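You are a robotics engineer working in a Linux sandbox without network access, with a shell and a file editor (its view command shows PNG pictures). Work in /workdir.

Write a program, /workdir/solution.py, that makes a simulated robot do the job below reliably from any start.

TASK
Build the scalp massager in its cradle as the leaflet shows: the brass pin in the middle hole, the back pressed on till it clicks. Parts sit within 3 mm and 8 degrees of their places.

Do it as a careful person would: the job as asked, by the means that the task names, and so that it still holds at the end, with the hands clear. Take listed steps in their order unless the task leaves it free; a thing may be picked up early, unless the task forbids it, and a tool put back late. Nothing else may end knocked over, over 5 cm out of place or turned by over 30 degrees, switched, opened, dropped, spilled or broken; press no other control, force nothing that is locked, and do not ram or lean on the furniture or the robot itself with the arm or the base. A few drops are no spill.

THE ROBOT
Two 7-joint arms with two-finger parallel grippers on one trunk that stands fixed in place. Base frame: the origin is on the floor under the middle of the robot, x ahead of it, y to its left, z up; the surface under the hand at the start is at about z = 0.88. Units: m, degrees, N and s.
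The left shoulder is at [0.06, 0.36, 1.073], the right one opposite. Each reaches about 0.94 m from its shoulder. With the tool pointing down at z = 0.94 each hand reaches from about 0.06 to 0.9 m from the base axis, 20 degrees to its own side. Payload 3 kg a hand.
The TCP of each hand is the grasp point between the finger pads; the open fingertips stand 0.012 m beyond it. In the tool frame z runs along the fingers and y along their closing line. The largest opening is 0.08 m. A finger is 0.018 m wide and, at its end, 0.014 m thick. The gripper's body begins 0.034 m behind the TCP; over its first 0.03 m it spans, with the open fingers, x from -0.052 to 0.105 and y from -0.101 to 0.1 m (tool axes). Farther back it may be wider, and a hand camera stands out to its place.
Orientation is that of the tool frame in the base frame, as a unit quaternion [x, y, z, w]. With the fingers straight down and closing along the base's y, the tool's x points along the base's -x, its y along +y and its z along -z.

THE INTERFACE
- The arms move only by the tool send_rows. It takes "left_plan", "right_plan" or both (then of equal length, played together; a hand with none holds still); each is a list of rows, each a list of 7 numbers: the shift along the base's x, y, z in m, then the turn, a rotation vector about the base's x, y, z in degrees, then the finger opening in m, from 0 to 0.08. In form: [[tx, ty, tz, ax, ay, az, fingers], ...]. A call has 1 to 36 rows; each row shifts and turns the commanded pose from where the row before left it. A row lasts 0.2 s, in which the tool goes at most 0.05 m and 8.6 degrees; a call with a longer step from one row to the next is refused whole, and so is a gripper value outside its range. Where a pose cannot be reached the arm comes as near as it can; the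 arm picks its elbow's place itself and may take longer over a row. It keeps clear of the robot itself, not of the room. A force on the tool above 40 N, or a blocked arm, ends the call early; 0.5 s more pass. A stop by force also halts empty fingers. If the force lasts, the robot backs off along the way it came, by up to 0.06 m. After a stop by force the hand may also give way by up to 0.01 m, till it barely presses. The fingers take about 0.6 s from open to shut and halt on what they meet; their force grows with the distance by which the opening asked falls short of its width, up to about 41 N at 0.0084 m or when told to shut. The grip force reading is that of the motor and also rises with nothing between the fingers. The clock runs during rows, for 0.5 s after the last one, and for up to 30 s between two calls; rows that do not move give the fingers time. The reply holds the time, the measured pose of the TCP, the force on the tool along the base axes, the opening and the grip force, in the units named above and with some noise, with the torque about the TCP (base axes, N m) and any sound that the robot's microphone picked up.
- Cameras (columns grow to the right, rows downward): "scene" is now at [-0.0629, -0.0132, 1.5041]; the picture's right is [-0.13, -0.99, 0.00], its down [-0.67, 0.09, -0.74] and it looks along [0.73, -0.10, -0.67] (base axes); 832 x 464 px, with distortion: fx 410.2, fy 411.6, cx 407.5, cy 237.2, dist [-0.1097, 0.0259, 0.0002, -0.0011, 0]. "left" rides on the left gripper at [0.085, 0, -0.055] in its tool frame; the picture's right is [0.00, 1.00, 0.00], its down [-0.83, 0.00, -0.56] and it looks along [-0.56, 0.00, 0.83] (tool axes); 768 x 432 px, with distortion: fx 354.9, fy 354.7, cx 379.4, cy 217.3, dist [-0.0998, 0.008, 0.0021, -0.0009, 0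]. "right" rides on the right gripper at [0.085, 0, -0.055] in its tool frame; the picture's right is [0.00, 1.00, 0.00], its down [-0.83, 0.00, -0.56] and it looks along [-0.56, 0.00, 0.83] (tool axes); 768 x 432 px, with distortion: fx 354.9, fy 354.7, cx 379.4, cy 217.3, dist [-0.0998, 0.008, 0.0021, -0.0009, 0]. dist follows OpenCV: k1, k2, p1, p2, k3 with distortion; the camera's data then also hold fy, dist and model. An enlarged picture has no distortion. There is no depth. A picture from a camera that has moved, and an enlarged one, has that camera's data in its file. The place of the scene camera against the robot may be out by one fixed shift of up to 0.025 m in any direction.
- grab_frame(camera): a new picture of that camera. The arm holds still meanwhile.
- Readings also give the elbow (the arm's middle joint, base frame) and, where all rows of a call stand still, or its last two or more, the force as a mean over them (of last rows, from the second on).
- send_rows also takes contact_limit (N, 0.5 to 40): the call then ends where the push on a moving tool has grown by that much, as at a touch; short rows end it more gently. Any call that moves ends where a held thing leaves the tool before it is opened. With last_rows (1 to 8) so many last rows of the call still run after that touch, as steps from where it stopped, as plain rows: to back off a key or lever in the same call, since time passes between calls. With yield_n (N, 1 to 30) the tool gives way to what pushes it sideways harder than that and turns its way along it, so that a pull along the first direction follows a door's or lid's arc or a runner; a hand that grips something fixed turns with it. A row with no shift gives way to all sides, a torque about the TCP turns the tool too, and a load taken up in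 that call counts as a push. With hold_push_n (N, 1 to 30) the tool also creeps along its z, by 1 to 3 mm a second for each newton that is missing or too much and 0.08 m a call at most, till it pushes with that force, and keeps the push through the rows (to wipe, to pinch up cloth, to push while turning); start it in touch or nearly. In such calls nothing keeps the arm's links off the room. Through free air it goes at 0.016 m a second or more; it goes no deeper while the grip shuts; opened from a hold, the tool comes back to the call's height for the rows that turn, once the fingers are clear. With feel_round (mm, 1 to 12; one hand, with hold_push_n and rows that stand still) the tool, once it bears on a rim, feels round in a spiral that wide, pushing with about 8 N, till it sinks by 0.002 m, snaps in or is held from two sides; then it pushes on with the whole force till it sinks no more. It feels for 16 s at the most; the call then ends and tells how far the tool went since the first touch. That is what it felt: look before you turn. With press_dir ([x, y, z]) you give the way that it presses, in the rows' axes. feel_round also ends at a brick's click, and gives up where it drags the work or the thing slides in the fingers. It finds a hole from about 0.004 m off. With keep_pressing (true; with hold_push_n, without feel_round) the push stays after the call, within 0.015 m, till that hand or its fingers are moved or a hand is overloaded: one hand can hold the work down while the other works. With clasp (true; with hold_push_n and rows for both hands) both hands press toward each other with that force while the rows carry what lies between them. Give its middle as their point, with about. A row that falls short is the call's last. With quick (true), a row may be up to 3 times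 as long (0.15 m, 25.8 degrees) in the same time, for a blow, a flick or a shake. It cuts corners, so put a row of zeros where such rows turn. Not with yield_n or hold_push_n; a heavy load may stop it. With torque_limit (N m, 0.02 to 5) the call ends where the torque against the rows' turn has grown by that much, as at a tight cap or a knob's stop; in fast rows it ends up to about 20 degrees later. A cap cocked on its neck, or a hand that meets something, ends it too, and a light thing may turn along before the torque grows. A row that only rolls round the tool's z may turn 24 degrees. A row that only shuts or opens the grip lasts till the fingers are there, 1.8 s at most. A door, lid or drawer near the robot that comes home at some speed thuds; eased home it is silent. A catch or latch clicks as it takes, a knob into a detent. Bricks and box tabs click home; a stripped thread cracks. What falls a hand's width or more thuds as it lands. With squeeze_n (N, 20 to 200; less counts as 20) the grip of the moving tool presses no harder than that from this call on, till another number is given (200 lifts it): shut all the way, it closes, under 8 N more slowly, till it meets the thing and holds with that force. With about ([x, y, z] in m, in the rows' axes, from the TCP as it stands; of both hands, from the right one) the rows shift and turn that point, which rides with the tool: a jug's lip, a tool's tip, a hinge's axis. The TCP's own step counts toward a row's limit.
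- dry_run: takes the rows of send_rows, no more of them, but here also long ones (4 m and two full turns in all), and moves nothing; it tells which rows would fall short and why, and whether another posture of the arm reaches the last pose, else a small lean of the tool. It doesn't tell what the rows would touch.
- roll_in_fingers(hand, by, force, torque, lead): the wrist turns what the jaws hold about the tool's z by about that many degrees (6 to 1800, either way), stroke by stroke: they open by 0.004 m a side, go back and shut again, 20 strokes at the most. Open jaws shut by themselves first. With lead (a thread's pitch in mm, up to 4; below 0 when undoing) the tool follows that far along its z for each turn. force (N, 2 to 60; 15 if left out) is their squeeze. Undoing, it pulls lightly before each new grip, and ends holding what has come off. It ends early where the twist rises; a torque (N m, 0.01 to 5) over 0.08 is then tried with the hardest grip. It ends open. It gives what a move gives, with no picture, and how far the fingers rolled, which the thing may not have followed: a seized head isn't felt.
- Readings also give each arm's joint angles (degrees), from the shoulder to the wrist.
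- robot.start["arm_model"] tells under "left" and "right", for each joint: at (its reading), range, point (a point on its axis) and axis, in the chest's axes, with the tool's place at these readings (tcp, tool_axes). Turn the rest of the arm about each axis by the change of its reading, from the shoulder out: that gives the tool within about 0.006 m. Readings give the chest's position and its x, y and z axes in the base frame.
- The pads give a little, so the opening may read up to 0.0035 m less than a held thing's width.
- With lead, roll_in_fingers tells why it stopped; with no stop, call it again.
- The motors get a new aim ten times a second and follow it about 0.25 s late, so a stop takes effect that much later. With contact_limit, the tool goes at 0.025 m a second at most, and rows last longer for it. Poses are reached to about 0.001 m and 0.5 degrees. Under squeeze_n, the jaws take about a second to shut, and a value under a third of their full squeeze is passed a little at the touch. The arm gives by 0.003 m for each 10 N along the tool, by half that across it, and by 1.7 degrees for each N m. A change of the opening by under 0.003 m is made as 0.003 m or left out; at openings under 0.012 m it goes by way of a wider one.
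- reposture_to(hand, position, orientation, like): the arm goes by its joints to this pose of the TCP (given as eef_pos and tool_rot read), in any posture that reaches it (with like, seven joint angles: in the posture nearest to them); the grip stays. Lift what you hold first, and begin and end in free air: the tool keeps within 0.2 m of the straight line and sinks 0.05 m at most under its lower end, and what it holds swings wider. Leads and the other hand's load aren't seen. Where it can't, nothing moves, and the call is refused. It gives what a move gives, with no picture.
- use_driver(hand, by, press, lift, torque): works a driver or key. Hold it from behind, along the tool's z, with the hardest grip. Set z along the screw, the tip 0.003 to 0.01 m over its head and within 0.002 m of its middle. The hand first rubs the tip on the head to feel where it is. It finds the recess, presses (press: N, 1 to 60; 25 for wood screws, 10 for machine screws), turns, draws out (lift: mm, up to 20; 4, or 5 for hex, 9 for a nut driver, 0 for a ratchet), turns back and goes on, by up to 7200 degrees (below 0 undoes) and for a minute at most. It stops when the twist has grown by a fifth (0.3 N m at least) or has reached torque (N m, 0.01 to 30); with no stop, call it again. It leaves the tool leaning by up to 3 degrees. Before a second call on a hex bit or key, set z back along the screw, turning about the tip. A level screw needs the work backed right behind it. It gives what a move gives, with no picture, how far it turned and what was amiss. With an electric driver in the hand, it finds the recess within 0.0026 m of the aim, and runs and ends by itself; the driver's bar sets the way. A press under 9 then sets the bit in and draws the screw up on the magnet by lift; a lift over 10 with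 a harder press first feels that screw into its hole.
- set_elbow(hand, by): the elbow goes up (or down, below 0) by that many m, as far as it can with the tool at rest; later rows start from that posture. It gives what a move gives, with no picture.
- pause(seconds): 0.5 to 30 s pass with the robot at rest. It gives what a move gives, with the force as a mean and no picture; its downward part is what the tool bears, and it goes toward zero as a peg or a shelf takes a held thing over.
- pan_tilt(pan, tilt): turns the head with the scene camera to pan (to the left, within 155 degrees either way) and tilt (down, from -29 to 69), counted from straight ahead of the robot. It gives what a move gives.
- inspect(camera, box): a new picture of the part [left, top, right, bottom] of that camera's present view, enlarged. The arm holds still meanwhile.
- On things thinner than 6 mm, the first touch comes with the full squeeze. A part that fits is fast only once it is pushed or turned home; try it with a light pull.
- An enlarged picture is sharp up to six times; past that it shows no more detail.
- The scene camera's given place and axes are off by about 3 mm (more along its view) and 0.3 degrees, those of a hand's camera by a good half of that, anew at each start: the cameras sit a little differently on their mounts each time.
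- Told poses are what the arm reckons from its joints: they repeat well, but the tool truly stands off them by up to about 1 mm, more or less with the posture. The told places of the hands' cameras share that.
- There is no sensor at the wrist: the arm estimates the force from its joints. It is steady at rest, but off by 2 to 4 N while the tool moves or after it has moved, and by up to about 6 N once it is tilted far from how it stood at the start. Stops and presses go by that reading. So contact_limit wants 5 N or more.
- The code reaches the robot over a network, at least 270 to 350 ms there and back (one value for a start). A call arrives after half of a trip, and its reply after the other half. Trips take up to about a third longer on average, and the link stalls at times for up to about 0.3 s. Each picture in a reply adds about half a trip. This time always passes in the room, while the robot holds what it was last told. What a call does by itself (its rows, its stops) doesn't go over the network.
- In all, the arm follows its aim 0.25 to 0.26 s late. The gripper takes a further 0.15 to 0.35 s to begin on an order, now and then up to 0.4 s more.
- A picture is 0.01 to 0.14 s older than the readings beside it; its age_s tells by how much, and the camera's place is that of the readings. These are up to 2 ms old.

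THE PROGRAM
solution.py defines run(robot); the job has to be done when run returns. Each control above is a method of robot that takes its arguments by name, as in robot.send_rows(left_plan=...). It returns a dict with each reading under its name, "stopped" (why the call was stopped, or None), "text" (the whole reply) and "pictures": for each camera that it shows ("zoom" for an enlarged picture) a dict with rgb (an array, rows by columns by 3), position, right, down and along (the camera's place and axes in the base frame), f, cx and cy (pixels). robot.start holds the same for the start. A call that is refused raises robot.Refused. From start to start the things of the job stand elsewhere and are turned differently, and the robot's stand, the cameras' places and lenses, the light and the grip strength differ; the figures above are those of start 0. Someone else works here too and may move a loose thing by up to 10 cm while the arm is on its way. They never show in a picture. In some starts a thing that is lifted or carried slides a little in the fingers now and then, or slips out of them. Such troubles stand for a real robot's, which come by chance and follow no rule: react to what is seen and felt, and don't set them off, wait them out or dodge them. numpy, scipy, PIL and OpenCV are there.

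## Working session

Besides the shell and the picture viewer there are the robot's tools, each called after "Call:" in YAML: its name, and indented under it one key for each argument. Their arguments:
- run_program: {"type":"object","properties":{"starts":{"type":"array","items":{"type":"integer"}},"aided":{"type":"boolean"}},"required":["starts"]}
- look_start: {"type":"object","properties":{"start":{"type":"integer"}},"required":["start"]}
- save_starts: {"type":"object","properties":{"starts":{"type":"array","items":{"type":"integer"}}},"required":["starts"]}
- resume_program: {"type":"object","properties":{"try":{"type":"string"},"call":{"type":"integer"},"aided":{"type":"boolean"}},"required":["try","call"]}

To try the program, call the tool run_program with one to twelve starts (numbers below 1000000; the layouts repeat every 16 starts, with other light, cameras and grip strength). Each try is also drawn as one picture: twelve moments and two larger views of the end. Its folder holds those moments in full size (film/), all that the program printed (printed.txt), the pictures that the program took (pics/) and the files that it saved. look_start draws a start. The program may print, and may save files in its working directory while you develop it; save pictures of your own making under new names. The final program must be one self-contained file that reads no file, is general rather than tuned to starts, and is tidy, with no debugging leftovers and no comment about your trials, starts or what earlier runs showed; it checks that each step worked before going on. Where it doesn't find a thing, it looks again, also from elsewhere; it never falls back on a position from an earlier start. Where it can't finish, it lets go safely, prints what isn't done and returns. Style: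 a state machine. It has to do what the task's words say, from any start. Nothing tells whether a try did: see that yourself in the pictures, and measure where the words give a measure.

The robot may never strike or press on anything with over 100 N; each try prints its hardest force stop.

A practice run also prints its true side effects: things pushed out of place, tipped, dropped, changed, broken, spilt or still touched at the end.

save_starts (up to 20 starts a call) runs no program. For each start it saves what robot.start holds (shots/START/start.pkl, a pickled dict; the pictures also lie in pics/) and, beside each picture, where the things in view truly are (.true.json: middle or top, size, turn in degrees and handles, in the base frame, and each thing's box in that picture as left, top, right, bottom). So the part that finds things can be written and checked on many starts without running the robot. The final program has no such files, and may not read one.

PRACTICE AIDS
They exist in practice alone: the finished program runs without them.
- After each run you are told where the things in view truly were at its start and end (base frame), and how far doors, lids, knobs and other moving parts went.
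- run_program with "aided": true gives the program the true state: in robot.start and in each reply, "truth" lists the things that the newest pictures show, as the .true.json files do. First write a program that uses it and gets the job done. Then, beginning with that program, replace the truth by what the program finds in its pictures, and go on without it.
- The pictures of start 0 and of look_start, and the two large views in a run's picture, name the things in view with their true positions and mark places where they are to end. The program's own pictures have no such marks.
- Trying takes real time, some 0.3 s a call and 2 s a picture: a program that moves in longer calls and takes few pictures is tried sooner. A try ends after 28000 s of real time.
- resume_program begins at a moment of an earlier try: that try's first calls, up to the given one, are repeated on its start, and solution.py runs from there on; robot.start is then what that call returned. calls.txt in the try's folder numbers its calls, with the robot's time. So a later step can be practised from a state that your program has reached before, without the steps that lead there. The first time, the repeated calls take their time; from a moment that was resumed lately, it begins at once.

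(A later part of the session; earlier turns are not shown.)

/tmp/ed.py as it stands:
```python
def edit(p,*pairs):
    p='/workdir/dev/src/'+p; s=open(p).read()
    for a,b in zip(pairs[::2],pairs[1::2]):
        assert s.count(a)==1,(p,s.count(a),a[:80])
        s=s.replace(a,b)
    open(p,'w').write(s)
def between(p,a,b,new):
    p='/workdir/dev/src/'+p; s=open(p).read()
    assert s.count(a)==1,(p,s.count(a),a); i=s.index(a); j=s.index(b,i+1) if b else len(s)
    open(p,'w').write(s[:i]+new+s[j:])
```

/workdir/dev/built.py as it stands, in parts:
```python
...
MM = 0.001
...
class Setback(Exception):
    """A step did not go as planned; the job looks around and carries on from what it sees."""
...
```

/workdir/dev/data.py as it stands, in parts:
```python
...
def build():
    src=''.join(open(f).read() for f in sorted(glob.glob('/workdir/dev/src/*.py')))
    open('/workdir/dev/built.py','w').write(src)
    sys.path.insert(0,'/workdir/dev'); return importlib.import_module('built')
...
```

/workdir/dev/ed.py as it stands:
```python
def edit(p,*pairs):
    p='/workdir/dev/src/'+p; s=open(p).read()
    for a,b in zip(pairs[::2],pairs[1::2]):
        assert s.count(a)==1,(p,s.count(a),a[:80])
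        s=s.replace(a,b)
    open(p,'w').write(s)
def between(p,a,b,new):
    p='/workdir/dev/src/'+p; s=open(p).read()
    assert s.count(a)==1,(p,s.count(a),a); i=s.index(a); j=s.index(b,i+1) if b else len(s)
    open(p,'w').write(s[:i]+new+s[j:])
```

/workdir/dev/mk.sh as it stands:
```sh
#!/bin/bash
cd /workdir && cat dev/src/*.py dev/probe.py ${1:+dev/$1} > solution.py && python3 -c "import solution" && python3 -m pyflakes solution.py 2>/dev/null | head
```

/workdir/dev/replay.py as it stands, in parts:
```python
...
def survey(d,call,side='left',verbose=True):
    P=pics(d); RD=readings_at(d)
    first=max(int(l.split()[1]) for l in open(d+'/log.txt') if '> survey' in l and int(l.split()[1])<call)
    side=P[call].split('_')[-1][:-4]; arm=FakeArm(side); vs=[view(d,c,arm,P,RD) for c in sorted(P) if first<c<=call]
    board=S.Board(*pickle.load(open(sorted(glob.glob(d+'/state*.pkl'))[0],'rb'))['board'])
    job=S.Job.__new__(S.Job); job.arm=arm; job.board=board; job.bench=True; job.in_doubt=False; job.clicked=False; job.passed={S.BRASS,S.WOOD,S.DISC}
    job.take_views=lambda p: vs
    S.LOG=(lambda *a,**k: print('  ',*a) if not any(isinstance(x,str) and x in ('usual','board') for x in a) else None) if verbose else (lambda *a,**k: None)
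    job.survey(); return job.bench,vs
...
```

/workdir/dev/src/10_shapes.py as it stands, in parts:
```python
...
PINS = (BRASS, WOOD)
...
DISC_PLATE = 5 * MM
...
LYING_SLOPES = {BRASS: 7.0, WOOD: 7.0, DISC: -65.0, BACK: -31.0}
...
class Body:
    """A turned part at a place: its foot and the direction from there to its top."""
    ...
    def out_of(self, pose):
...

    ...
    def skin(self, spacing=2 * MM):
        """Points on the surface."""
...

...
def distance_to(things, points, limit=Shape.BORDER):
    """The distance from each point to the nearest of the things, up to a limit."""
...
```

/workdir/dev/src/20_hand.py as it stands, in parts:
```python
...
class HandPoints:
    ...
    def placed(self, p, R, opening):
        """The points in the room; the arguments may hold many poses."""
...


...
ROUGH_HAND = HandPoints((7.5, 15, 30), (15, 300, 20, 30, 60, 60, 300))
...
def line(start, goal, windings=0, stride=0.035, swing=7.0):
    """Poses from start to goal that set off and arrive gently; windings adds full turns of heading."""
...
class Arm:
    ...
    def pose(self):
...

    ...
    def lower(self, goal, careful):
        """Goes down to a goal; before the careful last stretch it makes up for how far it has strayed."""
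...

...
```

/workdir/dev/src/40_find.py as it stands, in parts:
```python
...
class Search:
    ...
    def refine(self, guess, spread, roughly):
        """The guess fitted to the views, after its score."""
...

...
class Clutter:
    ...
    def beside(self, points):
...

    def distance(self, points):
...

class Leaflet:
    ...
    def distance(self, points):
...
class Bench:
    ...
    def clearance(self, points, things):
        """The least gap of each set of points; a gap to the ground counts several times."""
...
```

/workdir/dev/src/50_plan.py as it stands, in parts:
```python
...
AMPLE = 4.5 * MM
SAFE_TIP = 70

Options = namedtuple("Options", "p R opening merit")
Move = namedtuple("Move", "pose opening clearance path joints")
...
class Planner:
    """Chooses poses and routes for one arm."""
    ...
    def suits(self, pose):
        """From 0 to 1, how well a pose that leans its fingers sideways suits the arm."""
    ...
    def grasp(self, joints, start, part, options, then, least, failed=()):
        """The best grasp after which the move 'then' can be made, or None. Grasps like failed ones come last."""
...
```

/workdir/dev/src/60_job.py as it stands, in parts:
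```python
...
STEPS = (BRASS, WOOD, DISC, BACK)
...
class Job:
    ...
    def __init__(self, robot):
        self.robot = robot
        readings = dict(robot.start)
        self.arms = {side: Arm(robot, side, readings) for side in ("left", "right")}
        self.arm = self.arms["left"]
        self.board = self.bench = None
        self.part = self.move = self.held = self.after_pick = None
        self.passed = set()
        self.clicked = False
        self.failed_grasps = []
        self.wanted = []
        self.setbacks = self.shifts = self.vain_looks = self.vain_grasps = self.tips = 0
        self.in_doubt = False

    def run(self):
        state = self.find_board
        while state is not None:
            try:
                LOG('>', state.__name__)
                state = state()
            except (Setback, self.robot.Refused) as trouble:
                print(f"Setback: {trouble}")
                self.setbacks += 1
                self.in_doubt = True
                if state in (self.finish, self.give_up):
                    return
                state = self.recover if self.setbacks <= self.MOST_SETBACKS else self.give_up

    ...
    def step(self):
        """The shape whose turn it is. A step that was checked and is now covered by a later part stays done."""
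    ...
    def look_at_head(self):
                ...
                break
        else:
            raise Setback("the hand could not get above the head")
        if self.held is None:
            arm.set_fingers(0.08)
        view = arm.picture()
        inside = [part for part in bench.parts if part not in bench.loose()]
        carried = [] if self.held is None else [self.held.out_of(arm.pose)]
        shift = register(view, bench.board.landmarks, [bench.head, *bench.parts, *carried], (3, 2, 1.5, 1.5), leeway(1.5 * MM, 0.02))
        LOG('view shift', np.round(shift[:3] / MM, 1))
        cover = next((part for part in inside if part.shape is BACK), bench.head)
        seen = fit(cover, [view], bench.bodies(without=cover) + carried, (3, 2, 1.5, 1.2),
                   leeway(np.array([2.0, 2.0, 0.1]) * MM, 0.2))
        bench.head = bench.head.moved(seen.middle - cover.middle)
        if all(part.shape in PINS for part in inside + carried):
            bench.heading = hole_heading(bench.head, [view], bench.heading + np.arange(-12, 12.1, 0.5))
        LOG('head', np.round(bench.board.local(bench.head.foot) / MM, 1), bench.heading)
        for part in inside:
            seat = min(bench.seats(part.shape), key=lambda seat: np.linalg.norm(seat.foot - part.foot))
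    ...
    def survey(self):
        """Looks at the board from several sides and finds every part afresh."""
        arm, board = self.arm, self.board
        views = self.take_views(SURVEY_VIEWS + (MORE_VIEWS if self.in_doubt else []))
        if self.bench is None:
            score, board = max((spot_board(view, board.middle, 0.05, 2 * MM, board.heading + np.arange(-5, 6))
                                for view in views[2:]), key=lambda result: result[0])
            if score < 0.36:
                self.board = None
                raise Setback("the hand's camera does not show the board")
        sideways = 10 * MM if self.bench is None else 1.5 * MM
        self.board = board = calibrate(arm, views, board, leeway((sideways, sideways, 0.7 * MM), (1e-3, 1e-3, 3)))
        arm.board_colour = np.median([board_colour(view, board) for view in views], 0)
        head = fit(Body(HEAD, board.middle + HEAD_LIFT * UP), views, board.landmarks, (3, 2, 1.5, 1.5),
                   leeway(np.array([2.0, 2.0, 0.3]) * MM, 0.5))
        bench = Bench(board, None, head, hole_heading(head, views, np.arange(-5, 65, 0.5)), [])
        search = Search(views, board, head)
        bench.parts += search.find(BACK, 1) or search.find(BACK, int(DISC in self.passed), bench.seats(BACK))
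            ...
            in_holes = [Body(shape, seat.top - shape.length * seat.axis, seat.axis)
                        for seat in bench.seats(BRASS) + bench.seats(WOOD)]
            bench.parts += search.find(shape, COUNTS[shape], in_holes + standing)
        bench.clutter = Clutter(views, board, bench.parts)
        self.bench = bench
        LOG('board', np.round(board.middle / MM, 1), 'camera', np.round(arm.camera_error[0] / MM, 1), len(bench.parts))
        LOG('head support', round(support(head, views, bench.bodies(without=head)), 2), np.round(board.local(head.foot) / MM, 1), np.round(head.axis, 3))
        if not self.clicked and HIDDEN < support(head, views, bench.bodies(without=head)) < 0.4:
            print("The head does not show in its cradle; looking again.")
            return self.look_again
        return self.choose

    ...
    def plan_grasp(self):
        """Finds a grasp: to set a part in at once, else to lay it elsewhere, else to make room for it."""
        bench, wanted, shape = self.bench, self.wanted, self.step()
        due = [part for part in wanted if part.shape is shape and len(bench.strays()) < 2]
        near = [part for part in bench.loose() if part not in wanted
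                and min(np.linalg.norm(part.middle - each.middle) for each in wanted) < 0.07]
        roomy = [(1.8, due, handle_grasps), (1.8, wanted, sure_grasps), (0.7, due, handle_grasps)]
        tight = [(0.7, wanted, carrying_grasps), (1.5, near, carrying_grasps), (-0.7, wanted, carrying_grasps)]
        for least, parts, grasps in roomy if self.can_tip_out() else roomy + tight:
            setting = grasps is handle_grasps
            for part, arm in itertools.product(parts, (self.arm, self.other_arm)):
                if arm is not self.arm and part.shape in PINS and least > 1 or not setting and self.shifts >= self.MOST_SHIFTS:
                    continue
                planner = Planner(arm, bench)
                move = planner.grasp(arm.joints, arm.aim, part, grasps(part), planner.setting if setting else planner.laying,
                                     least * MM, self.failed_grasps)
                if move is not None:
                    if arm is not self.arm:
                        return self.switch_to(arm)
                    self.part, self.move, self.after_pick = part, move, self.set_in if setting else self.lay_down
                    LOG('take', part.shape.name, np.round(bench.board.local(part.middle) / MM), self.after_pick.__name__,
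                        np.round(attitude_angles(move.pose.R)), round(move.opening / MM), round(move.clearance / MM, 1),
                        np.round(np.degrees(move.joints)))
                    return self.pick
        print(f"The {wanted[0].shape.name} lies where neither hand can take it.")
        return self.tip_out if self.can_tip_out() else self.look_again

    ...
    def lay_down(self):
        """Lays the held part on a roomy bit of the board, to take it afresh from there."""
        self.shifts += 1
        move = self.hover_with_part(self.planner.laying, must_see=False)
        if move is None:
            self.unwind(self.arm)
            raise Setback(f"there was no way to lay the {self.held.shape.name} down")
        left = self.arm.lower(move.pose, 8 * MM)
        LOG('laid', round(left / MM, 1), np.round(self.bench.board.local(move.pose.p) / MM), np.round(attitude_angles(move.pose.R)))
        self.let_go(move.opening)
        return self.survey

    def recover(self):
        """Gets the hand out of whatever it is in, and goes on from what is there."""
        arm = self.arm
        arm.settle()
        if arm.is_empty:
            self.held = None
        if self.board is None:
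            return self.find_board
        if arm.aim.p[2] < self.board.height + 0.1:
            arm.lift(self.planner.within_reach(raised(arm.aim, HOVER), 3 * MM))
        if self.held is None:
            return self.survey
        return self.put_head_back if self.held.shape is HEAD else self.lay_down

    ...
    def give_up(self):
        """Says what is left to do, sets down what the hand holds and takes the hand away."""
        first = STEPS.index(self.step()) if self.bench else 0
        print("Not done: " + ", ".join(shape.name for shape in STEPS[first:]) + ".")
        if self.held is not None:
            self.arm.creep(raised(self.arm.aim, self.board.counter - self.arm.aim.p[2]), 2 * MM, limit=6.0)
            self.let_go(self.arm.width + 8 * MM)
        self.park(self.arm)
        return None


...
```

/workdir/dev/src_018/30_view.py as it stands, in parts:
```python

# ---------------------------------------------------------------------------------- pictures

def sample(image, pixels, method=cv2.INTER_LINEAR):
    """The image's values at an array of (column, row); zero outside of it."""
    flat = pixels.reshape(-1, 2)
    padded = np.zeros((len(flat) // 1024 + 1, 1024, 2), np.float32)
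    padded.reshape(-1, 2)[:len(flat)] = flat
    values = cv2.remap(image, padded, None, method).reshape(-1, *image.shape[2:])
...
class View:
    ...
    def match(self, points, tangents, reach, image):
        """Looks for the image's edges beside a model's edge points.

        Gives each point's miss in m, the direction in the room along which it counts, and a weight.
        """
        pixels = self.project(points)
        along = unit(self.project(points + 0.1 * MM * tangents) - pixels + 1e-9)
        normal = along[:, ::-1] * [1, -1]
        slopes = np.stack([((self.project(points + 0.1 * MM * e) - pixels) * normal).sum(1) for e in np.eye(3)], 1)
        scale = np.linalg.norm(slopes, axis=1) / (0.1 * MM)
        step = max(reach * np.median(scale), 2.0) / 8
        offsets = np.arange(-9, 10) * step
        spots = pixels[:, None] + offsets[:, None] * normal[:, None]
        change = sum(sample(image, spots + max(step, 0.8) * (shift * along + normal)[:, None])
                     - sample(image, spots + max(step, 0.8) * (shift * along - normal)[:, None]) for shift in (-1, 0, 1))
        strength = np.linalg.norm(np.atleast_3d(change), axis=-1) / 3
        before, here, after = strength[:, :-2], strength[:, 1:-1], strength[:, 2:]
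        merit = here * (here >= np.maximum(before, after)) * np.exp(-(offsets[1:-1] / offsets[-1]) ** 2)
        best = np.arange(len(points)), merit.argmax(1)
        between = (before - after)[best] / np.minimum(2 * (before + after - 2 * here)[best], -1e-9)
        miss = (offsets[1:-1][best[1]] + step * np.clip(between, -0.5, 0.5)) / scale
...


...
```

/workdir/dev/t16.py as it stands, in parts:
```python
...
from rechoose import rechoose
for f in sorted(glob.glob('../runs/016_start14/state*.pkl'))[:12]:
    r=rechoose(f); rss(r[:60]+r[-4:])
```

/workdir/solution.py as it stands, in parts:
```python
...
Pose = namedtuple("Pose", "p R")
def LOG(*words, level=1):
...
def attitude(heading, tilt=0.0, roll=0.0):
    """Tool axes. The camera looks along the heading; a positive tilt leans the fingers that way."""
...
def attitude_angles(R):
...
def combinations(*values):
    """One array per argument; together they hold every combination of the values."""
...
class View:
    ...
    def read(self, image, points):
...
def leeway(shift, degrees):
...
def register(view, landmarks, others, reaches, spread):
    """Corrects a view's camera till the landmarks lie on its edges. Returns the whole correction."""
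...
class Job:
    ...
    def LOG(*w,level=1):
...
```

```bash
cd /workdir/dev && python3 - <<'EOF'
from ed import *
edit('60_job.py',
'''                self.board = None
                raise Setback("the hand's camera''','''                raise Setback("the hand's camera''',
'''            print("The head does not show in its cradle; looking again.")
            return self.look_again
''','''            self.bench = None
            raise Setback("the head does not show in its cradle")
''',
'''        if self.board is None:
            return self.find_board
''','''        if self.bench is None:
            return self.find_board
''',
'''            except (Setback, self.robot.Refused) as trouble:''','''            except (Setback, ValueError, self.robot.Refused) as trouble:''')
EOF
./mk.sh; cat > t18.py <<'EOF'
from replay import *
import replay
d='../runs/016_start14'
call=[int(l.split()[1]) for l in open(d+'/log.txt') if '> choose' in l][0]
B=S.Board
for sh in (0,5,10,20,50,100):
    n=[0]
    class Shifted(B):
        def __init__(s,m,h):
            n[0]+=1; B.__init__(s,np.array(m)+(np.array([0.6,0.8,0])*sh*MM if n[0]==1 else 0),h)
    S.Board=Shifted
    try:
        b,vs=survey(d,call,verbose=False); print(sh,'ok',b.board.middle*1000,len(b.parts),vs[0].arm.camera_error[0]*1000)
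    except Exception as e: print(sh,repr(e))
EOF
python3 t18.py
```

```text
0 ok [684.4  45.2 892.1] 9 [-2.4 -0.1  1.2]
5 ok [684.6  45.3 892.1] 9 [-2.4 -0.2  1.3]
10 Setback('the head does not show in its cradle')
20 Setback('the head does not show in its cradle')
50 Setback('the head does not show in its cradle')
100 Setback('the head does not show in its cradle')
```

```bash
cd /workdir/dev && python3 - <<'EOF'
from ed import *
edit('60_job.py',
'''        first = STEPS.index(self.step()) if self.bench else 0
        print("Not done: " + ", ".join(shape.name for shape in STEPS[first:]) + ".")
''','''        print("Not done: " + ", ".join(shape.name for shape in STEPS if shape not in self.passed) + ".")
''',
'''        shift = register(view, bench.board.landmarks, [bench.head, *bench.parts, *carried], (3, 2, 1.5, 1.5), leeway(1.5 * MM, 0.02))
        LOG('view shift', np.round(shift[:3] / MM, 1))
''','''        register(view, bench.board.landmarks, [bench.head, *bench.parts, *carried], (3, 2, 1.5, 1.5),
                 leeway(1.5 * MM, 0.02))
''')
EOF
cat > final.py <<'EOF'
"""builds the final solution.py: dev/src without the logging"""
import ast,glob,re
src=''.join(open(f).read() for f in sorted(glob.glob('/workdir/dev/src/*.py')))
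drop=set()
for n in ast.walk(ast.parse(src)):
    if isinstance(n,ast.FunctionDef) and n.name in('LOG','PROBE'): drop|=set(range(n.lineno,n.end_lineno+3))
    if isinstance(n,ast.Expr) and isinstance(n.value,ast.Call) and getattr(n.value.func,'id','') in('LOG','PROBE'): drop|=set(range(n.lineno,n.end_lineno+1))
out=''.join(l for i,l in enumerate(src.splitlines(True),1) if i not in drop)
out=re.sub(r'\n{4,}','\n\n\n',out).rstrip()+'\n'
open('/workdir/solution.py','w').write(out)
t=ast.parse(out)
names=[n.id for n in ast.walk(t) if isinstance(n,ast.Name) and isinstance(n.ctx,ast.Load)]+[n.attr for n in ast.walk(t) if isinstance(n,ast.Attribute) and isinstance(n.ctx,ast.Load)]
for n in ast.walk(t):
    if isinstance(n,(ast.FunctionDef,ast.ClassDef)) and n.name not in names and not n.name.startswith('__'): print('unused def',n.name)
    if isinstance(n,ast.Name) and isinstance(n.ctx,ast.Store) and n.id not in names and n.id!='_': print('unused name',n.id,n.lineno)
    if isinstance(n,ast.Attribute) and isinstance(n.ctx,ast.Store) and n.attr not in names: print('unused attr',n.attr,n.lineno)
    if isinstance(n,ast.FunctionDef):
        loads={m.id for m in ast.walk(n) if isinstance(m,ast.Name) and isinstance(m.ctx,ast.Load)}
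        for m in ast.walk(n):
            if isinstance(m,ast.Name) and isinstance(m.ctx,ast.Store) and m.id not in loads and m.id!='_': print('unused local',n.name,m.id)
        for a in n.args.args:
            if a.arg not in loads and a.arg!='self': print('unused arg',n.name,a.arg)
print(len(out.splitlines()),'lines;',sum(len(l)>120 for l in out.splitlines()),'over 120')
EOF
python3 final.py; cd ..; awk 'length>120{print NR": "$0}' solution.py; grep -n -i "LOG\|probe\|truth\|trial\|start [0-9]" solution.py
```

```text
unused local hole_heading total
unused local hole_heading total
unused local lay_down left
unused name total 991
unused name total 994
1904 lines; 22 over 120
145: DISC = Shape("pressure disc", [(0, 0), (34, 0), (35, 1), (35, 5), (5.8, 5), (5.8, 18), (5, 19), (0, 19)], creases=(3, 5))
389:         self.tool = Pose(np.array(model["tcp"]) + chest, Rotation.from_matrix(np.transpose(model["tool_axes"])).as_matrix())
620:         self.tones = self.rgb.astype(np.float32) @ np.float32([[0.33, 0.9, -0.6], [0.33, 0, 1.2], [0.33, -0.9, -0.6]]) / 255
698:                      - sample(image, spots + max(step, 0.8) * (shift * along - normal)[:, None]) for shift in (-1, 0, 1))
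787:         scores = cv2.matchTemplate(warmth, template, cv2.TM_CCORR) / np.sqrt((energy + 1e-3 * inside.sum()) * (template ** 2).sum())
799:         shift, turn = np.split(register(view, board.landmarks, (), (7, 6, 5, 4, 3, 2, 2, 1.5, 1.5), leeway(5 * MM, 0.6)), 2)
906:         return [Body(shape, at - sign * way * shape.length / 2, sign * way) for at, way in ways for sign in (1, -1)], used
967:                 results.append(self.refine(Body(shape, body.at(DISC_PLATE), -body.axis), leeway(4 * MM, 8), roughly=False))
1154:     heading, tilt, x, z, gap = combinations(np.arange(0, 360, 7.5), handle.tilts, handle.sideways, handle.depths, handle.gaps)
1278:             if self.bench and min(self.bench.leaflet.distance(ROUGH_HAND.placed(*pose, 0.08)).min() for pose in across) < 0:
1305:             maybe_tall = (self.bench.clutter.beside(points) < 5 * MM) & (points[..., 2] < self.bench.board.counter + 0.1)
1374:         tilt = tilts[(np.abs(slopes - (LYING_SLOPES[held.shape] if held.shape in PINS else 90)) + 0.2 * np.abs(tilts)).argmin()]
1379:         x, y, heading = combinations(np.arange(-120, 61, 20) * MM, np.arange(-120, 121, 20) * MM, np.arange(0, 360, 22.5))
1389:             merit += bench.clearance(points, things) + 3 * MM * np.array([self.suits(Pose(*pose)) for pose in zip(head, again)])
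1408:         x, y, heading = combinations(np.arange(-130, 61, 20) * MM, np.arange(-160, 61, 20) * MM, np.arange(0, 360, 22.5))
1417:             tip = line(move.pose, Pose(move.pose.p, attitude(*attitude_angles(move.pose.R) + [0, angle - SAFE_TIP, 0])), swing=3)
1440:             if distance_to(others, held.out_of(move.pose).skin()).min() > room and then(move.joints, move.pose, held, part):
1644:         """Looks for the board with the head's camera; if need be, with both hands out of the way and the head turned."""
1695:         self.wanted = sorted(wanted, key=lambda part: (-round(part.axis[2]), np.linalg.norm(part.middle - bench.head.foot)))
1721:                 if arm is not self.arm and part.shape in PINS and least > 1 or not setting and self.shifts >= self.MOST_SHIFTS:
1724:                 move = planner.grasp(arm.joints, arm.aim, part, grasps(part), planner.setting if setting else planner.laying,
1735:         """Takes the head by its wall and tips it over, low above the board, so that what lies astray in it falls out."""
618:        red, green, blue = np.moveaxis(np.log(cv2.GaussianBlur(self.rgb.astype(np.float32), (0, 0), 0.8) + 8), -1, 0)
```

```bash
cd /workdir/dev && python3 - <<'EOF'
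from ed import *
edit('10_shapes.py',
'''(5.8, 18), (5, 19), (0, 19)], creases=(3, 5))''','''(5.8, 18), (5, 19), (0, 19)],
             creases=(3, 5))''')
edit('20_hand.py',
'''        self.tool = Pose(np.array(model["tcp"]) + chest, Rotation.from_matrix(np.transpose(model["tool_axes"])).as_matrix())
''','''        tool_axes = Rotation.from_matrix(np.transpose(model["tool_axes"])).as_matrix()
        self.tool = Pose(np.array(model["tcp"]) + chest, tool_axes)
''')
edit('30_view.py',
'''# ---------------------------------------------------------------------------------- pictures

''','''# ---------------------------------------------------------------------------------- pictures

# From red, green and blue to brightness and two colour contrasts, in which edges are looked for.
TONE_MIX = np.float32([[0.33, 0.9, -0.6], [0.33, 0, 1.2], [0.33, -0.9, -0.6]])


''',
'''@ np.float32([[0.33, 0.9, -0.6], [0.33, 0, 1.2], [0.33, -0.9, -0.6]]) / 255''','''@ TONE_MIX / 255''',
'''        change = sum(sample(image, spots + max(step, 0.8) * (shift * along + normal)[:, None])
                     - sample(image, spots + max(step, 0.8) * (shift * along - normal)[:, None]) for shift in (-1, 0, 1))
''','''        change = sum(side * sample(image, spots + max(step, 0.8) * (shift * along + side * normal)[:, None])
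                     for shift in (-1, 0, 1) for side in (1, -1))
''')
edit('40_find.py',
'''        scores = cv2.matchTemplate(warmth, template, cv2.TM_CCORR) / np.sqrt((energy + 1e-3 * inside.sum()) * (template ** 2).sum())
''','''        norm = np.sqrt((energy + 1e-3 * inside.sum()) * (template ** 2).sum())
        scores = cv2.matchTemplate(warmth, template, cv2.TM_CCORR) / norm
''',
'''        shift, turn = np.split(register(view, board.landmarks, (), (7, 6, 5, 4, 3, 2, 2, 1.5, 1.5), leeway(5 * MM, 0.6)), 2)
''','''        correction = register(view, board.landmarks, (), (7, 6, 5, 4, 3, 2, 2, 1.5, 1.5), leeway(5 * MM, 0.6))
        shift, turn = np.split(correction, 2)
''',
'''        return [Body(shape, at - sign * way * shape.length / 2, sign * way) for at, way in ways for sign in (1, -1)], used
''','''        return [Body(shape, at - sign * way * shape.length / 2, sign * way)
                for at, way in ways for sign in (1, -1)], used
''',
'''                results.append(self.refine(Body(shape, body.at(DISC_PLATE), -body.axis), leeway(4 * MM, 8), roughly=False))
''','''                turned_over = Body(shape, body.at(DISC_PLATE), -body.axis)
                results.append(self.refine(turned_over, leeway(4 * MM, 8), roughly=False))
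''')
edit('50_plan.py',
'''    heading, tilt, x, z, gap = combinations(np.arange(0, 360, 7.5), handle.tilts, handle.sideways, handle.depths, handle.gaps)
''','''    heading, tilt, x, z, gap = combinations(np.arange(0, 360, 7.5), handle.tilts, handle.sideways,
                                            handle.depths, handle.gaps)
''',
'''            if self.bench and min(self.bench.leaflet.distance(ROUGH_HAND.placed(*pose, 0.08)).min() for pose in across) < 0:
''','''            swept = np.vstack([ROUGH_HAND.placed(*pose, 0.08) for pose in across])
            if self.bench and self.bench.leaflet.distance(swept).min() < 0:
''',
'''            maybe_tall = (self.bench.clutter.beside(points) < 5 * MM) & (points[..., 2] < self.bench.board.counter + 0.1)
            merit[batch] -= 1.5 * MM * maybe_tall.any(-1)
''','''            low = points[..., 2] < self.bench.board.counter + 0.1
            merit[batch] -= 1.5 * MM * (low & (self.bench.clutter.beside(points) < 5 * MM)).any(-1)
''',
'''        tilt = tilts[(np.abs(slopes - (LYING_SLOPES[held.shape] if held.shape in PINS else 90)) + 0.2 * np.abs(tilts)).argmin()]
''','''        best_slope = LYING_SLOPES[held.shape] if held.shape in PINS else 90
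        tilt = tilts[(np.abs(slopes - best_slope) + 0.2 * np.abs(tilts)).argmin()]
''',
'''        x, y, heading = combinations(np.arange(-120, 61, 20) * MM, np.arange(-120, 121, 20) * MM, np.arange(0, 360, 22.5))
''','''        x, y, heading = combinations(np.arange(-120, 61, 20) * MM, np.arange(-120, 121, 20) * MM, HEADINGS)
''',
'''            merit += bench.clearance(points, things) + 3 * MM * np.array([self.suits(Pose(*pose)) for pose in zip(head, again)])
''','''            suited = np.array([self.suits(Pose(*pose)) for pose in zip(head, again)])
            merit += bench.clearance(points, things) + 3 * MM * suited
''',
'''np.arange(-160, 61, 20) * MM, np.arange(0, 360, 22.5))''','''np.arange(-160, 61, 20) * MM, HEADINGS)''',
'''SAFE_TIP = 70
''','''SAFE_TIP = 70
HEADINGS = np.arange(0, 360, 22.5)
''',
'''            tip = line(move.pose, Pose(move.pose.p, attitude(*attitude_angles(move.pose.R) + [0, angle - SAFE_TIP, 0])), swing=3)
''','''            tipped = attitude(*attitude_angles(move.pose.R) + [0, angle - SAFE_TIP, 0])
            tip = line(move.pose, Pose(move.pose.p, tipped), swing=3)
''',
'''            if distance_to(others, held.out_of(move.pose).skin()).min() > room and then(move.joints, move.pose, held, part):
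''','''            comes_free = distance_to(others, held.out_of(move.pose).skin()).min() > room
            if comes_free and then(move.joints, move.pose, held, part):
''')
edit('60_job.py',
'''"""Looks for the board with the head's camera; if need be, with both hands out of the way and the head turned."""''',
'''"""Looks for the board with the scene camera; if need be, with both hands away and the camera turned."""''',
'''        self.wanted = sorted(wanted, key=lambda part: (-round(part.axis[2]), np.linalg.norm(part.middle - bench.head.foot)))
''','''        self.wanted = sorted(wanted, key=lambda part: (-round(part.axis[2]),
                                                       np.linalg.norm(part.middle - bench.head.foot)))
''',
'''            for part, arm in itertools.product(parts, (self.arm, self.other_arm)):
                if arm is not self.arm and part.shape in PINS and least > 1 or not setting and self.shifts >= self.MOST_SHIFTS:
                    continue
                planner = Planner(arm, bench)
                move = planner.grasp(arm.joints, arm.aim, part, grasps(part), planner.setting if setting else planner.laying,
                                     least * MM, self.failed_grasps)
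''','''            if not setting and self.shifts >= self.MOST_SHIFTS:
                continue
            for part, arm in itertools.product(parts, (self.arm, self.other_arm)):
                if arm is not self.arm and part.shape in PINS and least > 1:
                    continue
                planner = Planner(arm, bench)
                then = planner.setting if setting else planner.laying
                move = planner.grasp(arm.joints, arm.aim, part, grasps(part), then, least * MM, self.failed_grasps)
''',
'''"""Takes the head by its wall and tips it over, low above the board, so that what lies astray in it falls out."""''',
'''"""Takes the head by its wall and tips it, low above the board, so that what lies astray in it falls out."""''',
'''        left = self.arm.lower(move.pose, 8 * MM)
        LOG('laid', round(left / MM, 1), np.round''','''        self.arm.lower(move.pose, 8 * MM)
        LOG('laid', round(np.linalg.norm(self.arm.pose.p - move.pose.p) / MM, 1), np.round''')
EOF
./mk.sh; python3 replay.py ../runs/016_start14 $(grep "> choose" ../runs/016_start14/log.txt | head -1 | awk '{print $2}') | tail -1 | cut -c1-300; python3 rechoose.py $(ls ../runs/016_start14/state*.pkl | sed -n '6p;9p') | cut -c1-150; python3 t15.py 020_start12:202 | sed -E 's/array\(//g; s/ +/ /g' | cut -c1-120; python3 final.py; python3 -c "
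import sys; sys.path.insert(0,'..'); import solution"; cp ../solution.py final_v1.py
```

```text
15 10.8s 9 [('back', ((60.0), (-140.0), (27.0)), 110, 90), ('pres', ((-108.0), (-138.0), (9.0)), -20, 90), ('bras', ((-30.0), (110.0), (18.0)), -112, 90), ('wood', ((-90.0), (110.0), (22.0)), -124, 90), ('wood', ((-30.0), (165.0), (22.0)), -122, 89), ('wood', ((30.0), (165.0), (22.0)), -99, 89), ('w
take wooden pin [ 7 88 5] lay_down [92 -0 0] 19 2.4 [ 34 33 -16 98 11 50 105] | top [-26 2 6] foot [18 -4 10] 1s
take wooden pin [-46 202 4] lay_down [-113 -0 0] 23 3.4 [ 6 20 4 118 -2 42 -102] | top [ 9 -0 9] foot [-35 -0 9] 1s
../runs/020_start12 202 [('back', [ 60., -140., 27.]), -75, 90), ('pres', [-101., 50., 11.]), 33, -65)] pressure disc
 take pressure disc [-101. 50. 11.] lay_down [-147. -50. 0.] 80 4.8 [ 31. 18. 5. 125. -78. 48. -49.]
 -> pick 2s
 held [1. 0. 2.] [-7. 0. 19.] (np.float64(0.064), np.float64(0.07200000000000001))
 lay [-67. 52. 0.] o78 c4.5 J [ 14. 15. 18. 127. 102. 25. -131.] [ 37.3 -90. -22.5]
 laid [-116. -29. 11.] -67 -65
 take pressure disc [-116. -29. 11.] lay_down [-88. -52. 9.] 80 3.7 [ 43. 43. 4. 83. -39. 95. -25.]
 lay [-67. 52. 0.] o78 c4.5 J [ 13. 11. 12. 133. 99. 31. -131.] [ 30.6 -73.8 60.2] 1s
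 laid [-116. 30. 9.] 66 90
unused local hole_heading total
unused local hole_heading total
unused name total 1001
unused name total 1004
1924 lines; 0 over 120
```

Call:
run_program:
  starts: [320,321,322,323,324,325]

```text
start 320: the program ran to its end; ended at 1242 s after 448 calls; force stops 0; side effects: none; picture: runs/024_start320/film.png
truly, at the start (base frame, m): brass pin middle [0.655, 0.055, 0.911], turned -90.0 degrees; wooden pin middle [0.595, 0.11, 0.914], turned -90.0 degrees; wooden pin middle [0.595, 0.055, 0.914], turned -90.0 degrees; wooden pin middle [0.655, 0.11, 0.914], turned -90.0 degrees; wooden pin middle [0.715, 0.11, 0.914], turned -90.0 degrees; wooden pin middle [0.7, 0.079, 0.897], turned -65.0 degrees; wooden pin middle [0.775, 0.11, 0.914], turned -90.0 degrees; pressure disc middle [0.525, -0.086, 0.899], turned 38.0 degrees; massager back middle [0.745, -0.195, 0.919], turned -90.0 degrees; kitchen scale tare button middle [0.506, 0.207, 0.899], slid to -0.0 (shut 0.0, open 0.002); kitchen scale middle [0.59, 0.265, 0.889], turned -88.0 degrees; plastic jar middle [0.755, 0.438, 1.188], turned -90.0 degrees; saucepan middle [0.653, -0.371, 0.922], turned -175.0 degrees; massager head middle [0.685, -0.055, 0.939], turned -90.0 degrees; massager parts board middle [0.685, -0.055, 0.906], turned -90.0 degrees; massager leaflet middle [0.962, -0.152, 1.013], turned -94.0 degrees
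truly, at the end (base frame, m): pressure disc middle [0.684, -0.054, 0.951], turned 66.0 degrees; massager back middle [0.685, -0.055, 0.974], turned -179.0 degrees; kitchen scale tare button middle [0.506, 0.207, 0.899], slid to -0.0 (shut 0.0, open 0.002); kitchen scale middle [0.59, 0.265, 0.889], turned -88.0 degrees; plastic jar middle [0.755, 0.438, 1.188], turned -90.0 degrees; jar lid middle [0.755, 0.438, 1.252], turned -90.0 degrees; saucepan middle [0.653, -0.371, 0.922], turned -175.0 degrees
truly, parts that move: kitchen scale tare button slides from 0 (shut) to 2 (open) mm: -0 at the start, -0 to -0 on the way, -0 at the end
Setback: the brass pin did not come up
Setback: the left arm was stopped on its way (stopped in row 12 (left hand): the held thing left the tool; the commanded pose is now the measured one)
Setback: the fingers met something above the wooden pin
Setback: the pressure disc is not where it was seen
The back met something 4 mm short of its goal; looking again.
Setback: a pressure disc does not show in its place
The massager is built and its back has clicked home.

start 321: the program ran to its end; ended at 1005 s after 352 calls; force stops 0; side effects: none; picture: runs/024_start321/film.png
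truly, at the start (base frame, m): brass pin middle [0.664, 0.044, 0.898], turned -16.0 degrees; wooden pin middle [0.652, 0.254, 0.897], turned 2.0 degrees; wooden pin middle [0.685, 0.116, 0.897], turned 88.0 degrees; wooden pin middle [0.705, 0.21, 0.914], turned -90.0 degrees; wooden pin middle [0.765, 0.21, 0.914], turned -90.0 degrees; wooden pin middle [0.749, 0.109, 0.897], turned -89.0 degrees; wooden pin middle [0.825, 0.21, 0.914], turned -90.0 degrees; pressure disc middle [0.615, -0.03, 0.901], turned -21.0 degrees; massager back middle [0.795, -0.095, 0.919], turned -90.0 degrees; plastic jar middle [0.805, 0.538, 1.188], turned -90.0 degrees; kitchen scale tare button middle [0.556, 0.307, 0.899], slid to -0.0 (shut 0.0, open 0.002); kitchen scale middle [0.64, 0.365, 0.889], turned -88.0 degrees; saucepan middle [0.703, -0.271, 0.922], turned -175.0 degrees; massager head middle [0.735, 0.045, 0.939], turned -90.0 degrees
truly, at the end (base frame, m): pressure disc middle [0.736, 0.044, 0.951], turned -30.0 degrees; massager back middle [0.736, 0.045, 0.974], turned -98.0 degrees; kitchen scale tare button middle [0.556, 0.307, 0.899], slid to -0.0 (shut 0.0, open 0.002); kitchen scale middle [0.64, 0.365, 0.889], turned -88.0 degrees
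truly, parts that move: kitchen scale tare button slides from 0 (shut) to 2 (open) mm: -0 at the start, -0 to -0 on the way, -0 at the end; top drawer unit drawer slides from 0 (shut) to 475 (open) mm: 0 at the start, 0 to 0 on the way, 0 at the end
Setback: the back is not where it was seen
Setback: the back did not come up
The massager is built and its back has clicked home.

start 322: the program ran to its end; ended at 793 s after 295 calls; force stops 0; side effects: none; picture: runs/024_start322/film.png
truly, at the start (base frame, m): brass pin middle [0.705, 0.155, 0.911], turned -90.0 degrees; wooden pin middle [0.672, 0.229, 0.897], turned 175.0 degrees; wooden pin middle [0.645, 0.155, 0.914], turned -90.0 degrees; wooden pin middle [0.705, 0.21, 0.914], turned -90.0 degrees; wooden pin middle [0.765, 0.21, 0.914], turned -90.0 degrees; wooden pin middle [0.765, 0.155, 0.914], turned -90.0 degrees; wooden pin middle [0.825, 0.21, 0.914], turned -90.0 degrees; pressure disc middle [0.819, 0.054, 0.901], turned -32.0 degrees; massager back middle [0.795, -0.095, 0.919], turned -90.0 degrees; plastic jar middle [0.805, 0.538, 1.188], turned -90.0 degrees; kitchen scale tare button middle [0.556, 0.307, 0.899], slid to -0.0 (shut 0.0, open 0.002); saucepan middle [0.703, -0.271, 0.922], turned -175.0 degrees; kitchen scale middle [0.64, 0.365, 0.889], turned -88.0 degrees; massager head middle [0.735, 0.045, 0.939], turned -90.0 degrees; massager parts board middle [0.735, 0.045, 0.906], turned -90.0 degrees
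truly, at the end (base frame, m): pressure disc middle [0.735, 0.045, 0.951], turned -35.0 degrees; massager back middle [0.735, 0.045, 0.974], turned 178.0 degrees; kitchen scale tare button middle [0.556, 0.307, 0.899], slid to -0.0 (shut 0.0, open 0.002); kitchen scale middle [0.64, 0.365, 0.889], turned -88.0 degrees
truly, parts that move: kitchen scale tare button slides from 0 (shut) to 2 (open) mm: -0 at the start, -0 to -0 on the way, -0 at the end
Setback: the pressure disc is not where it was seen
Setback: the left arm was stopped on its way (stopped in row 5 (left hand): the held thing left the tool; the commanded pose is now the measured one)
The massager is built and its back has clicked home.

start 323: the program ran to its end; ended at 897 s after 321 calls; force stops 0; side effects: none; picture: runs/024_start323/film.png
truly, at the start (base frame, m): brass pin middle [0.649, 0.082, 0.898], turned 98.0 degrees; wooden pin middle [0.595, 0.16, 0.914], turned -90.0 degrees; wooden pin middle [0.616, 0.107, 0.897], turned 1.0 degrees; wooden pin middle [0.655, 0.16, 0.914], turned -90.0 degrees; wooden pin middle [0.715, 0.16, 0.914], turned -90.0 degrees; wooden pin middle [0.704, 0.068, 0.897], turned -165.0 degrees; wooden pin middle [0.747, 0.162, 0.897], turned 28.0 degrees; pressure disc middle [0.52, -0.11, 0.898], turned 144.0 degrees; massager back middle [0.763, -0.133, 0.919], turned 13.0 degrees; plastic jar middle [0.755, 0.488, 1.188], turned -90.0 degrees; jar lid middle [0.755, 0.488, 1.252], turned -90.0 degrees; kitchen scale tare button middle [0.506, 0.257, 0.899], slid to -0.0 (shut 0.0, open 0.002); kitchen scale middle [0.59, 0.315, 0.889], turned -88.0 degrees; massager head middle [0.685, -0.005, 0.939], turned -90.0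 degrees; massager parts board middle [0.685, -0.005, 0.906], turned -90.0 degrees; saucepan middle [0.653, -0.321, 0.922], turned -175.0 degrees
truly, at the end (base frame, m): massager back middle [0.685, -0.005, 0.974], turned 18.0 degrees; kitchen scale tare button middle [0.506, 0.257, 0.899], slid to -0.0 (shut 0.0, open 0.002); kitchen scale middle [0.59, 0.315, 0.889], turned -88.0 degrees; plastic jar middle [0.755, 0.488, 1.188], turned -90.0 degrees; jar lid middle [0.755, 0.488, 1.252], turned -90.0 degrees; saucepan middle [0.653, -0.321, 0.922], turned -175.0 degrees
truly, parts that move: kitchen scale tare button slides from 0 (shut) to 2 (open) mm: -0 at the start, -0 to -0 on the way, -0 at the end; top drawer unit drawer slides from 0 (shut) to 475 (open) mm: 0 at the start, 0 to 0 on the way, 0 at the end
The massager is built and its back has clicked home.

start 324: the program ran to its end; ended at 566 s after 216 calls; force stops 0; side effects: none; picture: runs/024_start324/film.png
truly, at the start (base frame, m): brass pin middle [0.516, -0.077, 0.886], turned -62.0 degrees; wooden pin middle [0.573, 0.271, 0.885], turned -105.0 degrees; wooden pin middle [0.595, 0.155, 0.914], turned -90.0 degrees; wooden pin middle [0.655, 0.21, 0.914], turned -90.0 degrees; wooden pin middle [0.715, 0.21, 0.914], turned -90.0 degrees; wooden pin middle [0.715, 0.155, 0.914], turned -90.0 degrees; wooden pin middle [0.824, 0.204, 0.897], turned -76.0 degrees; pressure disc middle [0.805, 0.12, 0.901], turned 28.0 degrees; massager back middle [0.745, -0.095, 0.919], turned -90.0 degrees; plastic jar middle [0.755, 0.538, 1.188], turned -90.0 degrees; jar lid middle [0.755, 0.538, 1.252], turned -90.0 degrees; saucepan middle [0.653, -0.271,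 0.922], turned -175.0 degrees; kitchen scale middle [0.59, 0.365, 0.889], turned -88.0 degrees; kitchen scale tare button middle [0.506, 0.307, 0.899], slid to -0.0 (shut 0.0, open 0.002); massager head middle [0.685, 0.045, 0.939], turned -90.0 degrees; massager parts board middle [0.685, 0.045, 0.906], turned -90.0 degrees
truly, at the end (base frame, m): pressure disc middle [0.685, 0.045, 0.951], turned 22.0 degrees; massager back middle [0.685, 0.045, 0.974], turned -91.0 degrees; kitchen scale tare button middle [0.506, 0.308, 0.899], slid to -0.0 (shut 0.0, open 0.002); kitchen scale middle [0.59, 0.366, 0.889], turned -88.0 degrees; steel bowl middle [0.625, -0.515, 0.906], turned -90.0 degrees; plastic jar middle [0.755, 0.538, 1.188], turned -90.0 degrees; jar lid middle [0.755, 0.538, 1.252], turned -90.0 degrees; saucepan middle [0.653, -0.271, 0.922], turned -175.0 degrees
truly, parts that move: kitchen scale tare button slides from 0 (shut) to 2 (open) mm: -0 at the start, -0 to -0 on the way, -0 at the end; top drawer unit drawer slides from 0 (shut) to 475 (open) mm: 0 at the start, 0 to 0 on the way, 0 at the end
The massager is built and its back has clicked home.

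start 325: the program ran to its end; ended at 708 s after 259 calls; force stops 0; side effects: none; picture: runs/024_start325/film.png
truly, at the start (base frame, m): brass pin middle [0.705, 0.055, 0.911], turned -90.0 degrees; wooden pin middle [0.61, 0.092, 0.897], turned 34.0 degrees; wooden pin middle [0.645, 0.055, 0.914], turned -90.0 degrees; wooden pin middle [0.705, 0.11, 0.914], turned -90.0 degrees; wooden pin middle [0.765, 0.11, 0.914], turned -90.0 degrees; wooden pin middle [0.765, 0.055, 0.914], turned -90.0 degrees; wooden pin middle [0.825, 0.11, 0.914], turned -90.0 degrees; pressure disc middle [0.692, -0.167, 0.901], turned -123.0 degrees; massager back middle [0.795, -0.195, 0.919], turned -90.0 degrees; plastic jar middle [0.805, 0.438, 1.188], turned -90.0 degrees; saucepan middle [0.703, -0.371, 0.922], turned -175.0 degrees; massager head middle [0.735, -0.055, 0.939], turned -90.0 degrees; kitchen scale tare button middle [0.556, 0.207, 0.899], slid to -0.0 (shut 0.0, open 0.002); kitchen scale middle [0.64, 0.265, 0.889], turned -88.0 degrees; massager parts board middle [0.735, -0.055, 0.906], turned -90.0 degrees
truly, at the end (base frame, m): pressure disc middle [0.734, -0.056, 0.951], turned -100.0 degrees; massager back middle [0.734, -0.055, 0.974], turned -90.0 degrees; kitchen scale tare button middle [0.556, 0.207, 0.899], slid to -0.0 (shut 0.0, open 0.002); kitchen scale middle [0.64, 0.265, 0.889], turned -88.0 degrees
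truly, parts that move: kitchen scale tare button slides from 0 (shut) to 2 (open) mm: -0 at the start, -0 to -0 on the way, -0 at the end
The massager is built and its back has clicked home.
```

```bash
cd /workdir/dev && cat mont.py; ls ../runs/024_start320; tail -n +300 ../runs/024_start320/calls.txt | awk '{printf "%s:%s ",$1,substr($4,1,4)}'; ls ../runs/024_start320/pics/*.png | sort -t/ -k5 -n | tail -42 | xargs -n1 basename | tr '\n' ' '
```

```text
import sys, cv2, numpy as np
out=sys.argv[1]; cols=int(sys.argv[2]); sc=float(sys.argv[3]); fs=sys.argv[4:]
ims=[cv2.imread(f) for f in fs]
H=max(i.shape[0] for i in ims); W=max(i.shape[1] for i in ims)
tiles=[]
for f,i in zip(fs,ims):
    t=np.zeros((H,W,3),np.uint8); t[:i.shape[0],:i.shape[1]]=i
    t=cv2.resize(t,None,fx=sc,fy=sc,interpolation=cv2.INTER_AREA)
    cv2.putText(t,f.split('/')[-1][:-4],(4,14),0,0.5,(0,255,255),1); tiles.append(t)
while len(tiles)%cols: tiles.append(tiles[0]*0)
cv2.imwrite(out,np.vstack([np.hstack(tiles[k:k+cols]) for k in range(0,len(tiles),cols)]))
calls.txt
film
film.png
pics
printed.txt
solution.py
300:grab 301:send 302:grab 303:send 304:send 305:grab 306:send 307:send 308:send 309:send 310:send 311:insp 312:send 313:send 314:send 315:send 316:send 317:send 318:send 319:grab 320:send 321:grab 322:send 323:grab 324:send 325:grab 326:send 327:grab 328:send 329:grab 330:paus 331:send 332:send 333:send 334:grab 335:send 336:grab 337:send 338:grab 339:send 340:grab 341:send 342:grab 343:send 344:grab 345:set_ 346:send 347:grab 348:send 349:grab 350:send 351:grab 352:send 353:grab 354:send 355:grab 356:send 357:send 358:send 359:send 360:send 361:insp 362:send 363:send 364:send 365:send 366:send 367:send 368:send 369:grab 370:send 371:grab 372:send 373:send 374:send 375:send 376:send 377:insp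 378:send 379:send 380:send 381:send 382:send 383:grab 384:paus 385:send 386:insp 387:send 388:send 389:send 390:send 391:send 392:send 393:send 394:grab 395:send 396:grab 397:send 398:grab 399:send 400:grab 401:send 402:grab 403:send 404:grab 405:send 406:grab 407:send 408:grab 409:send 410:grab 411:send 412:grab 413:send 414:grab 415:send 416:send 417:send 418:send 419:send 420:insp 421:send 422:send 423:send 424:send 425:send 426:send 427:send 428:send 429:send 430:send 431:send 432:send 433:send 434:send 435:send 436:send 437:send 438:send 439:send 440:send 441:send 442:send 443:send 444:send 445:grab 446:send 447:repo 448:send 341_left.png 343_left.png 345_left.png 347_left.png 350_left.png 357_zoom.png 365_left.png 367_left.png 369_left.png 371_left.png 373_left.png 376_left.png 381_left.png 383_left.png 385_left.png 387_left.png 389_left.png 391_left.png 394_left.png 396_left.png 399_left.png 401_left.png 403_left.png 409_zoom.png 418_left.png 420_left.png 426_zoom.png 432_left.png 435_zoom.png 444_left.png 446_left.png 448_left.png 450_left.png 452_left.png 454_left.png 456_left.png 458_left.png 460_left.png 462_left.png 465_left.png 471_zoom.png 496_left.png 
```

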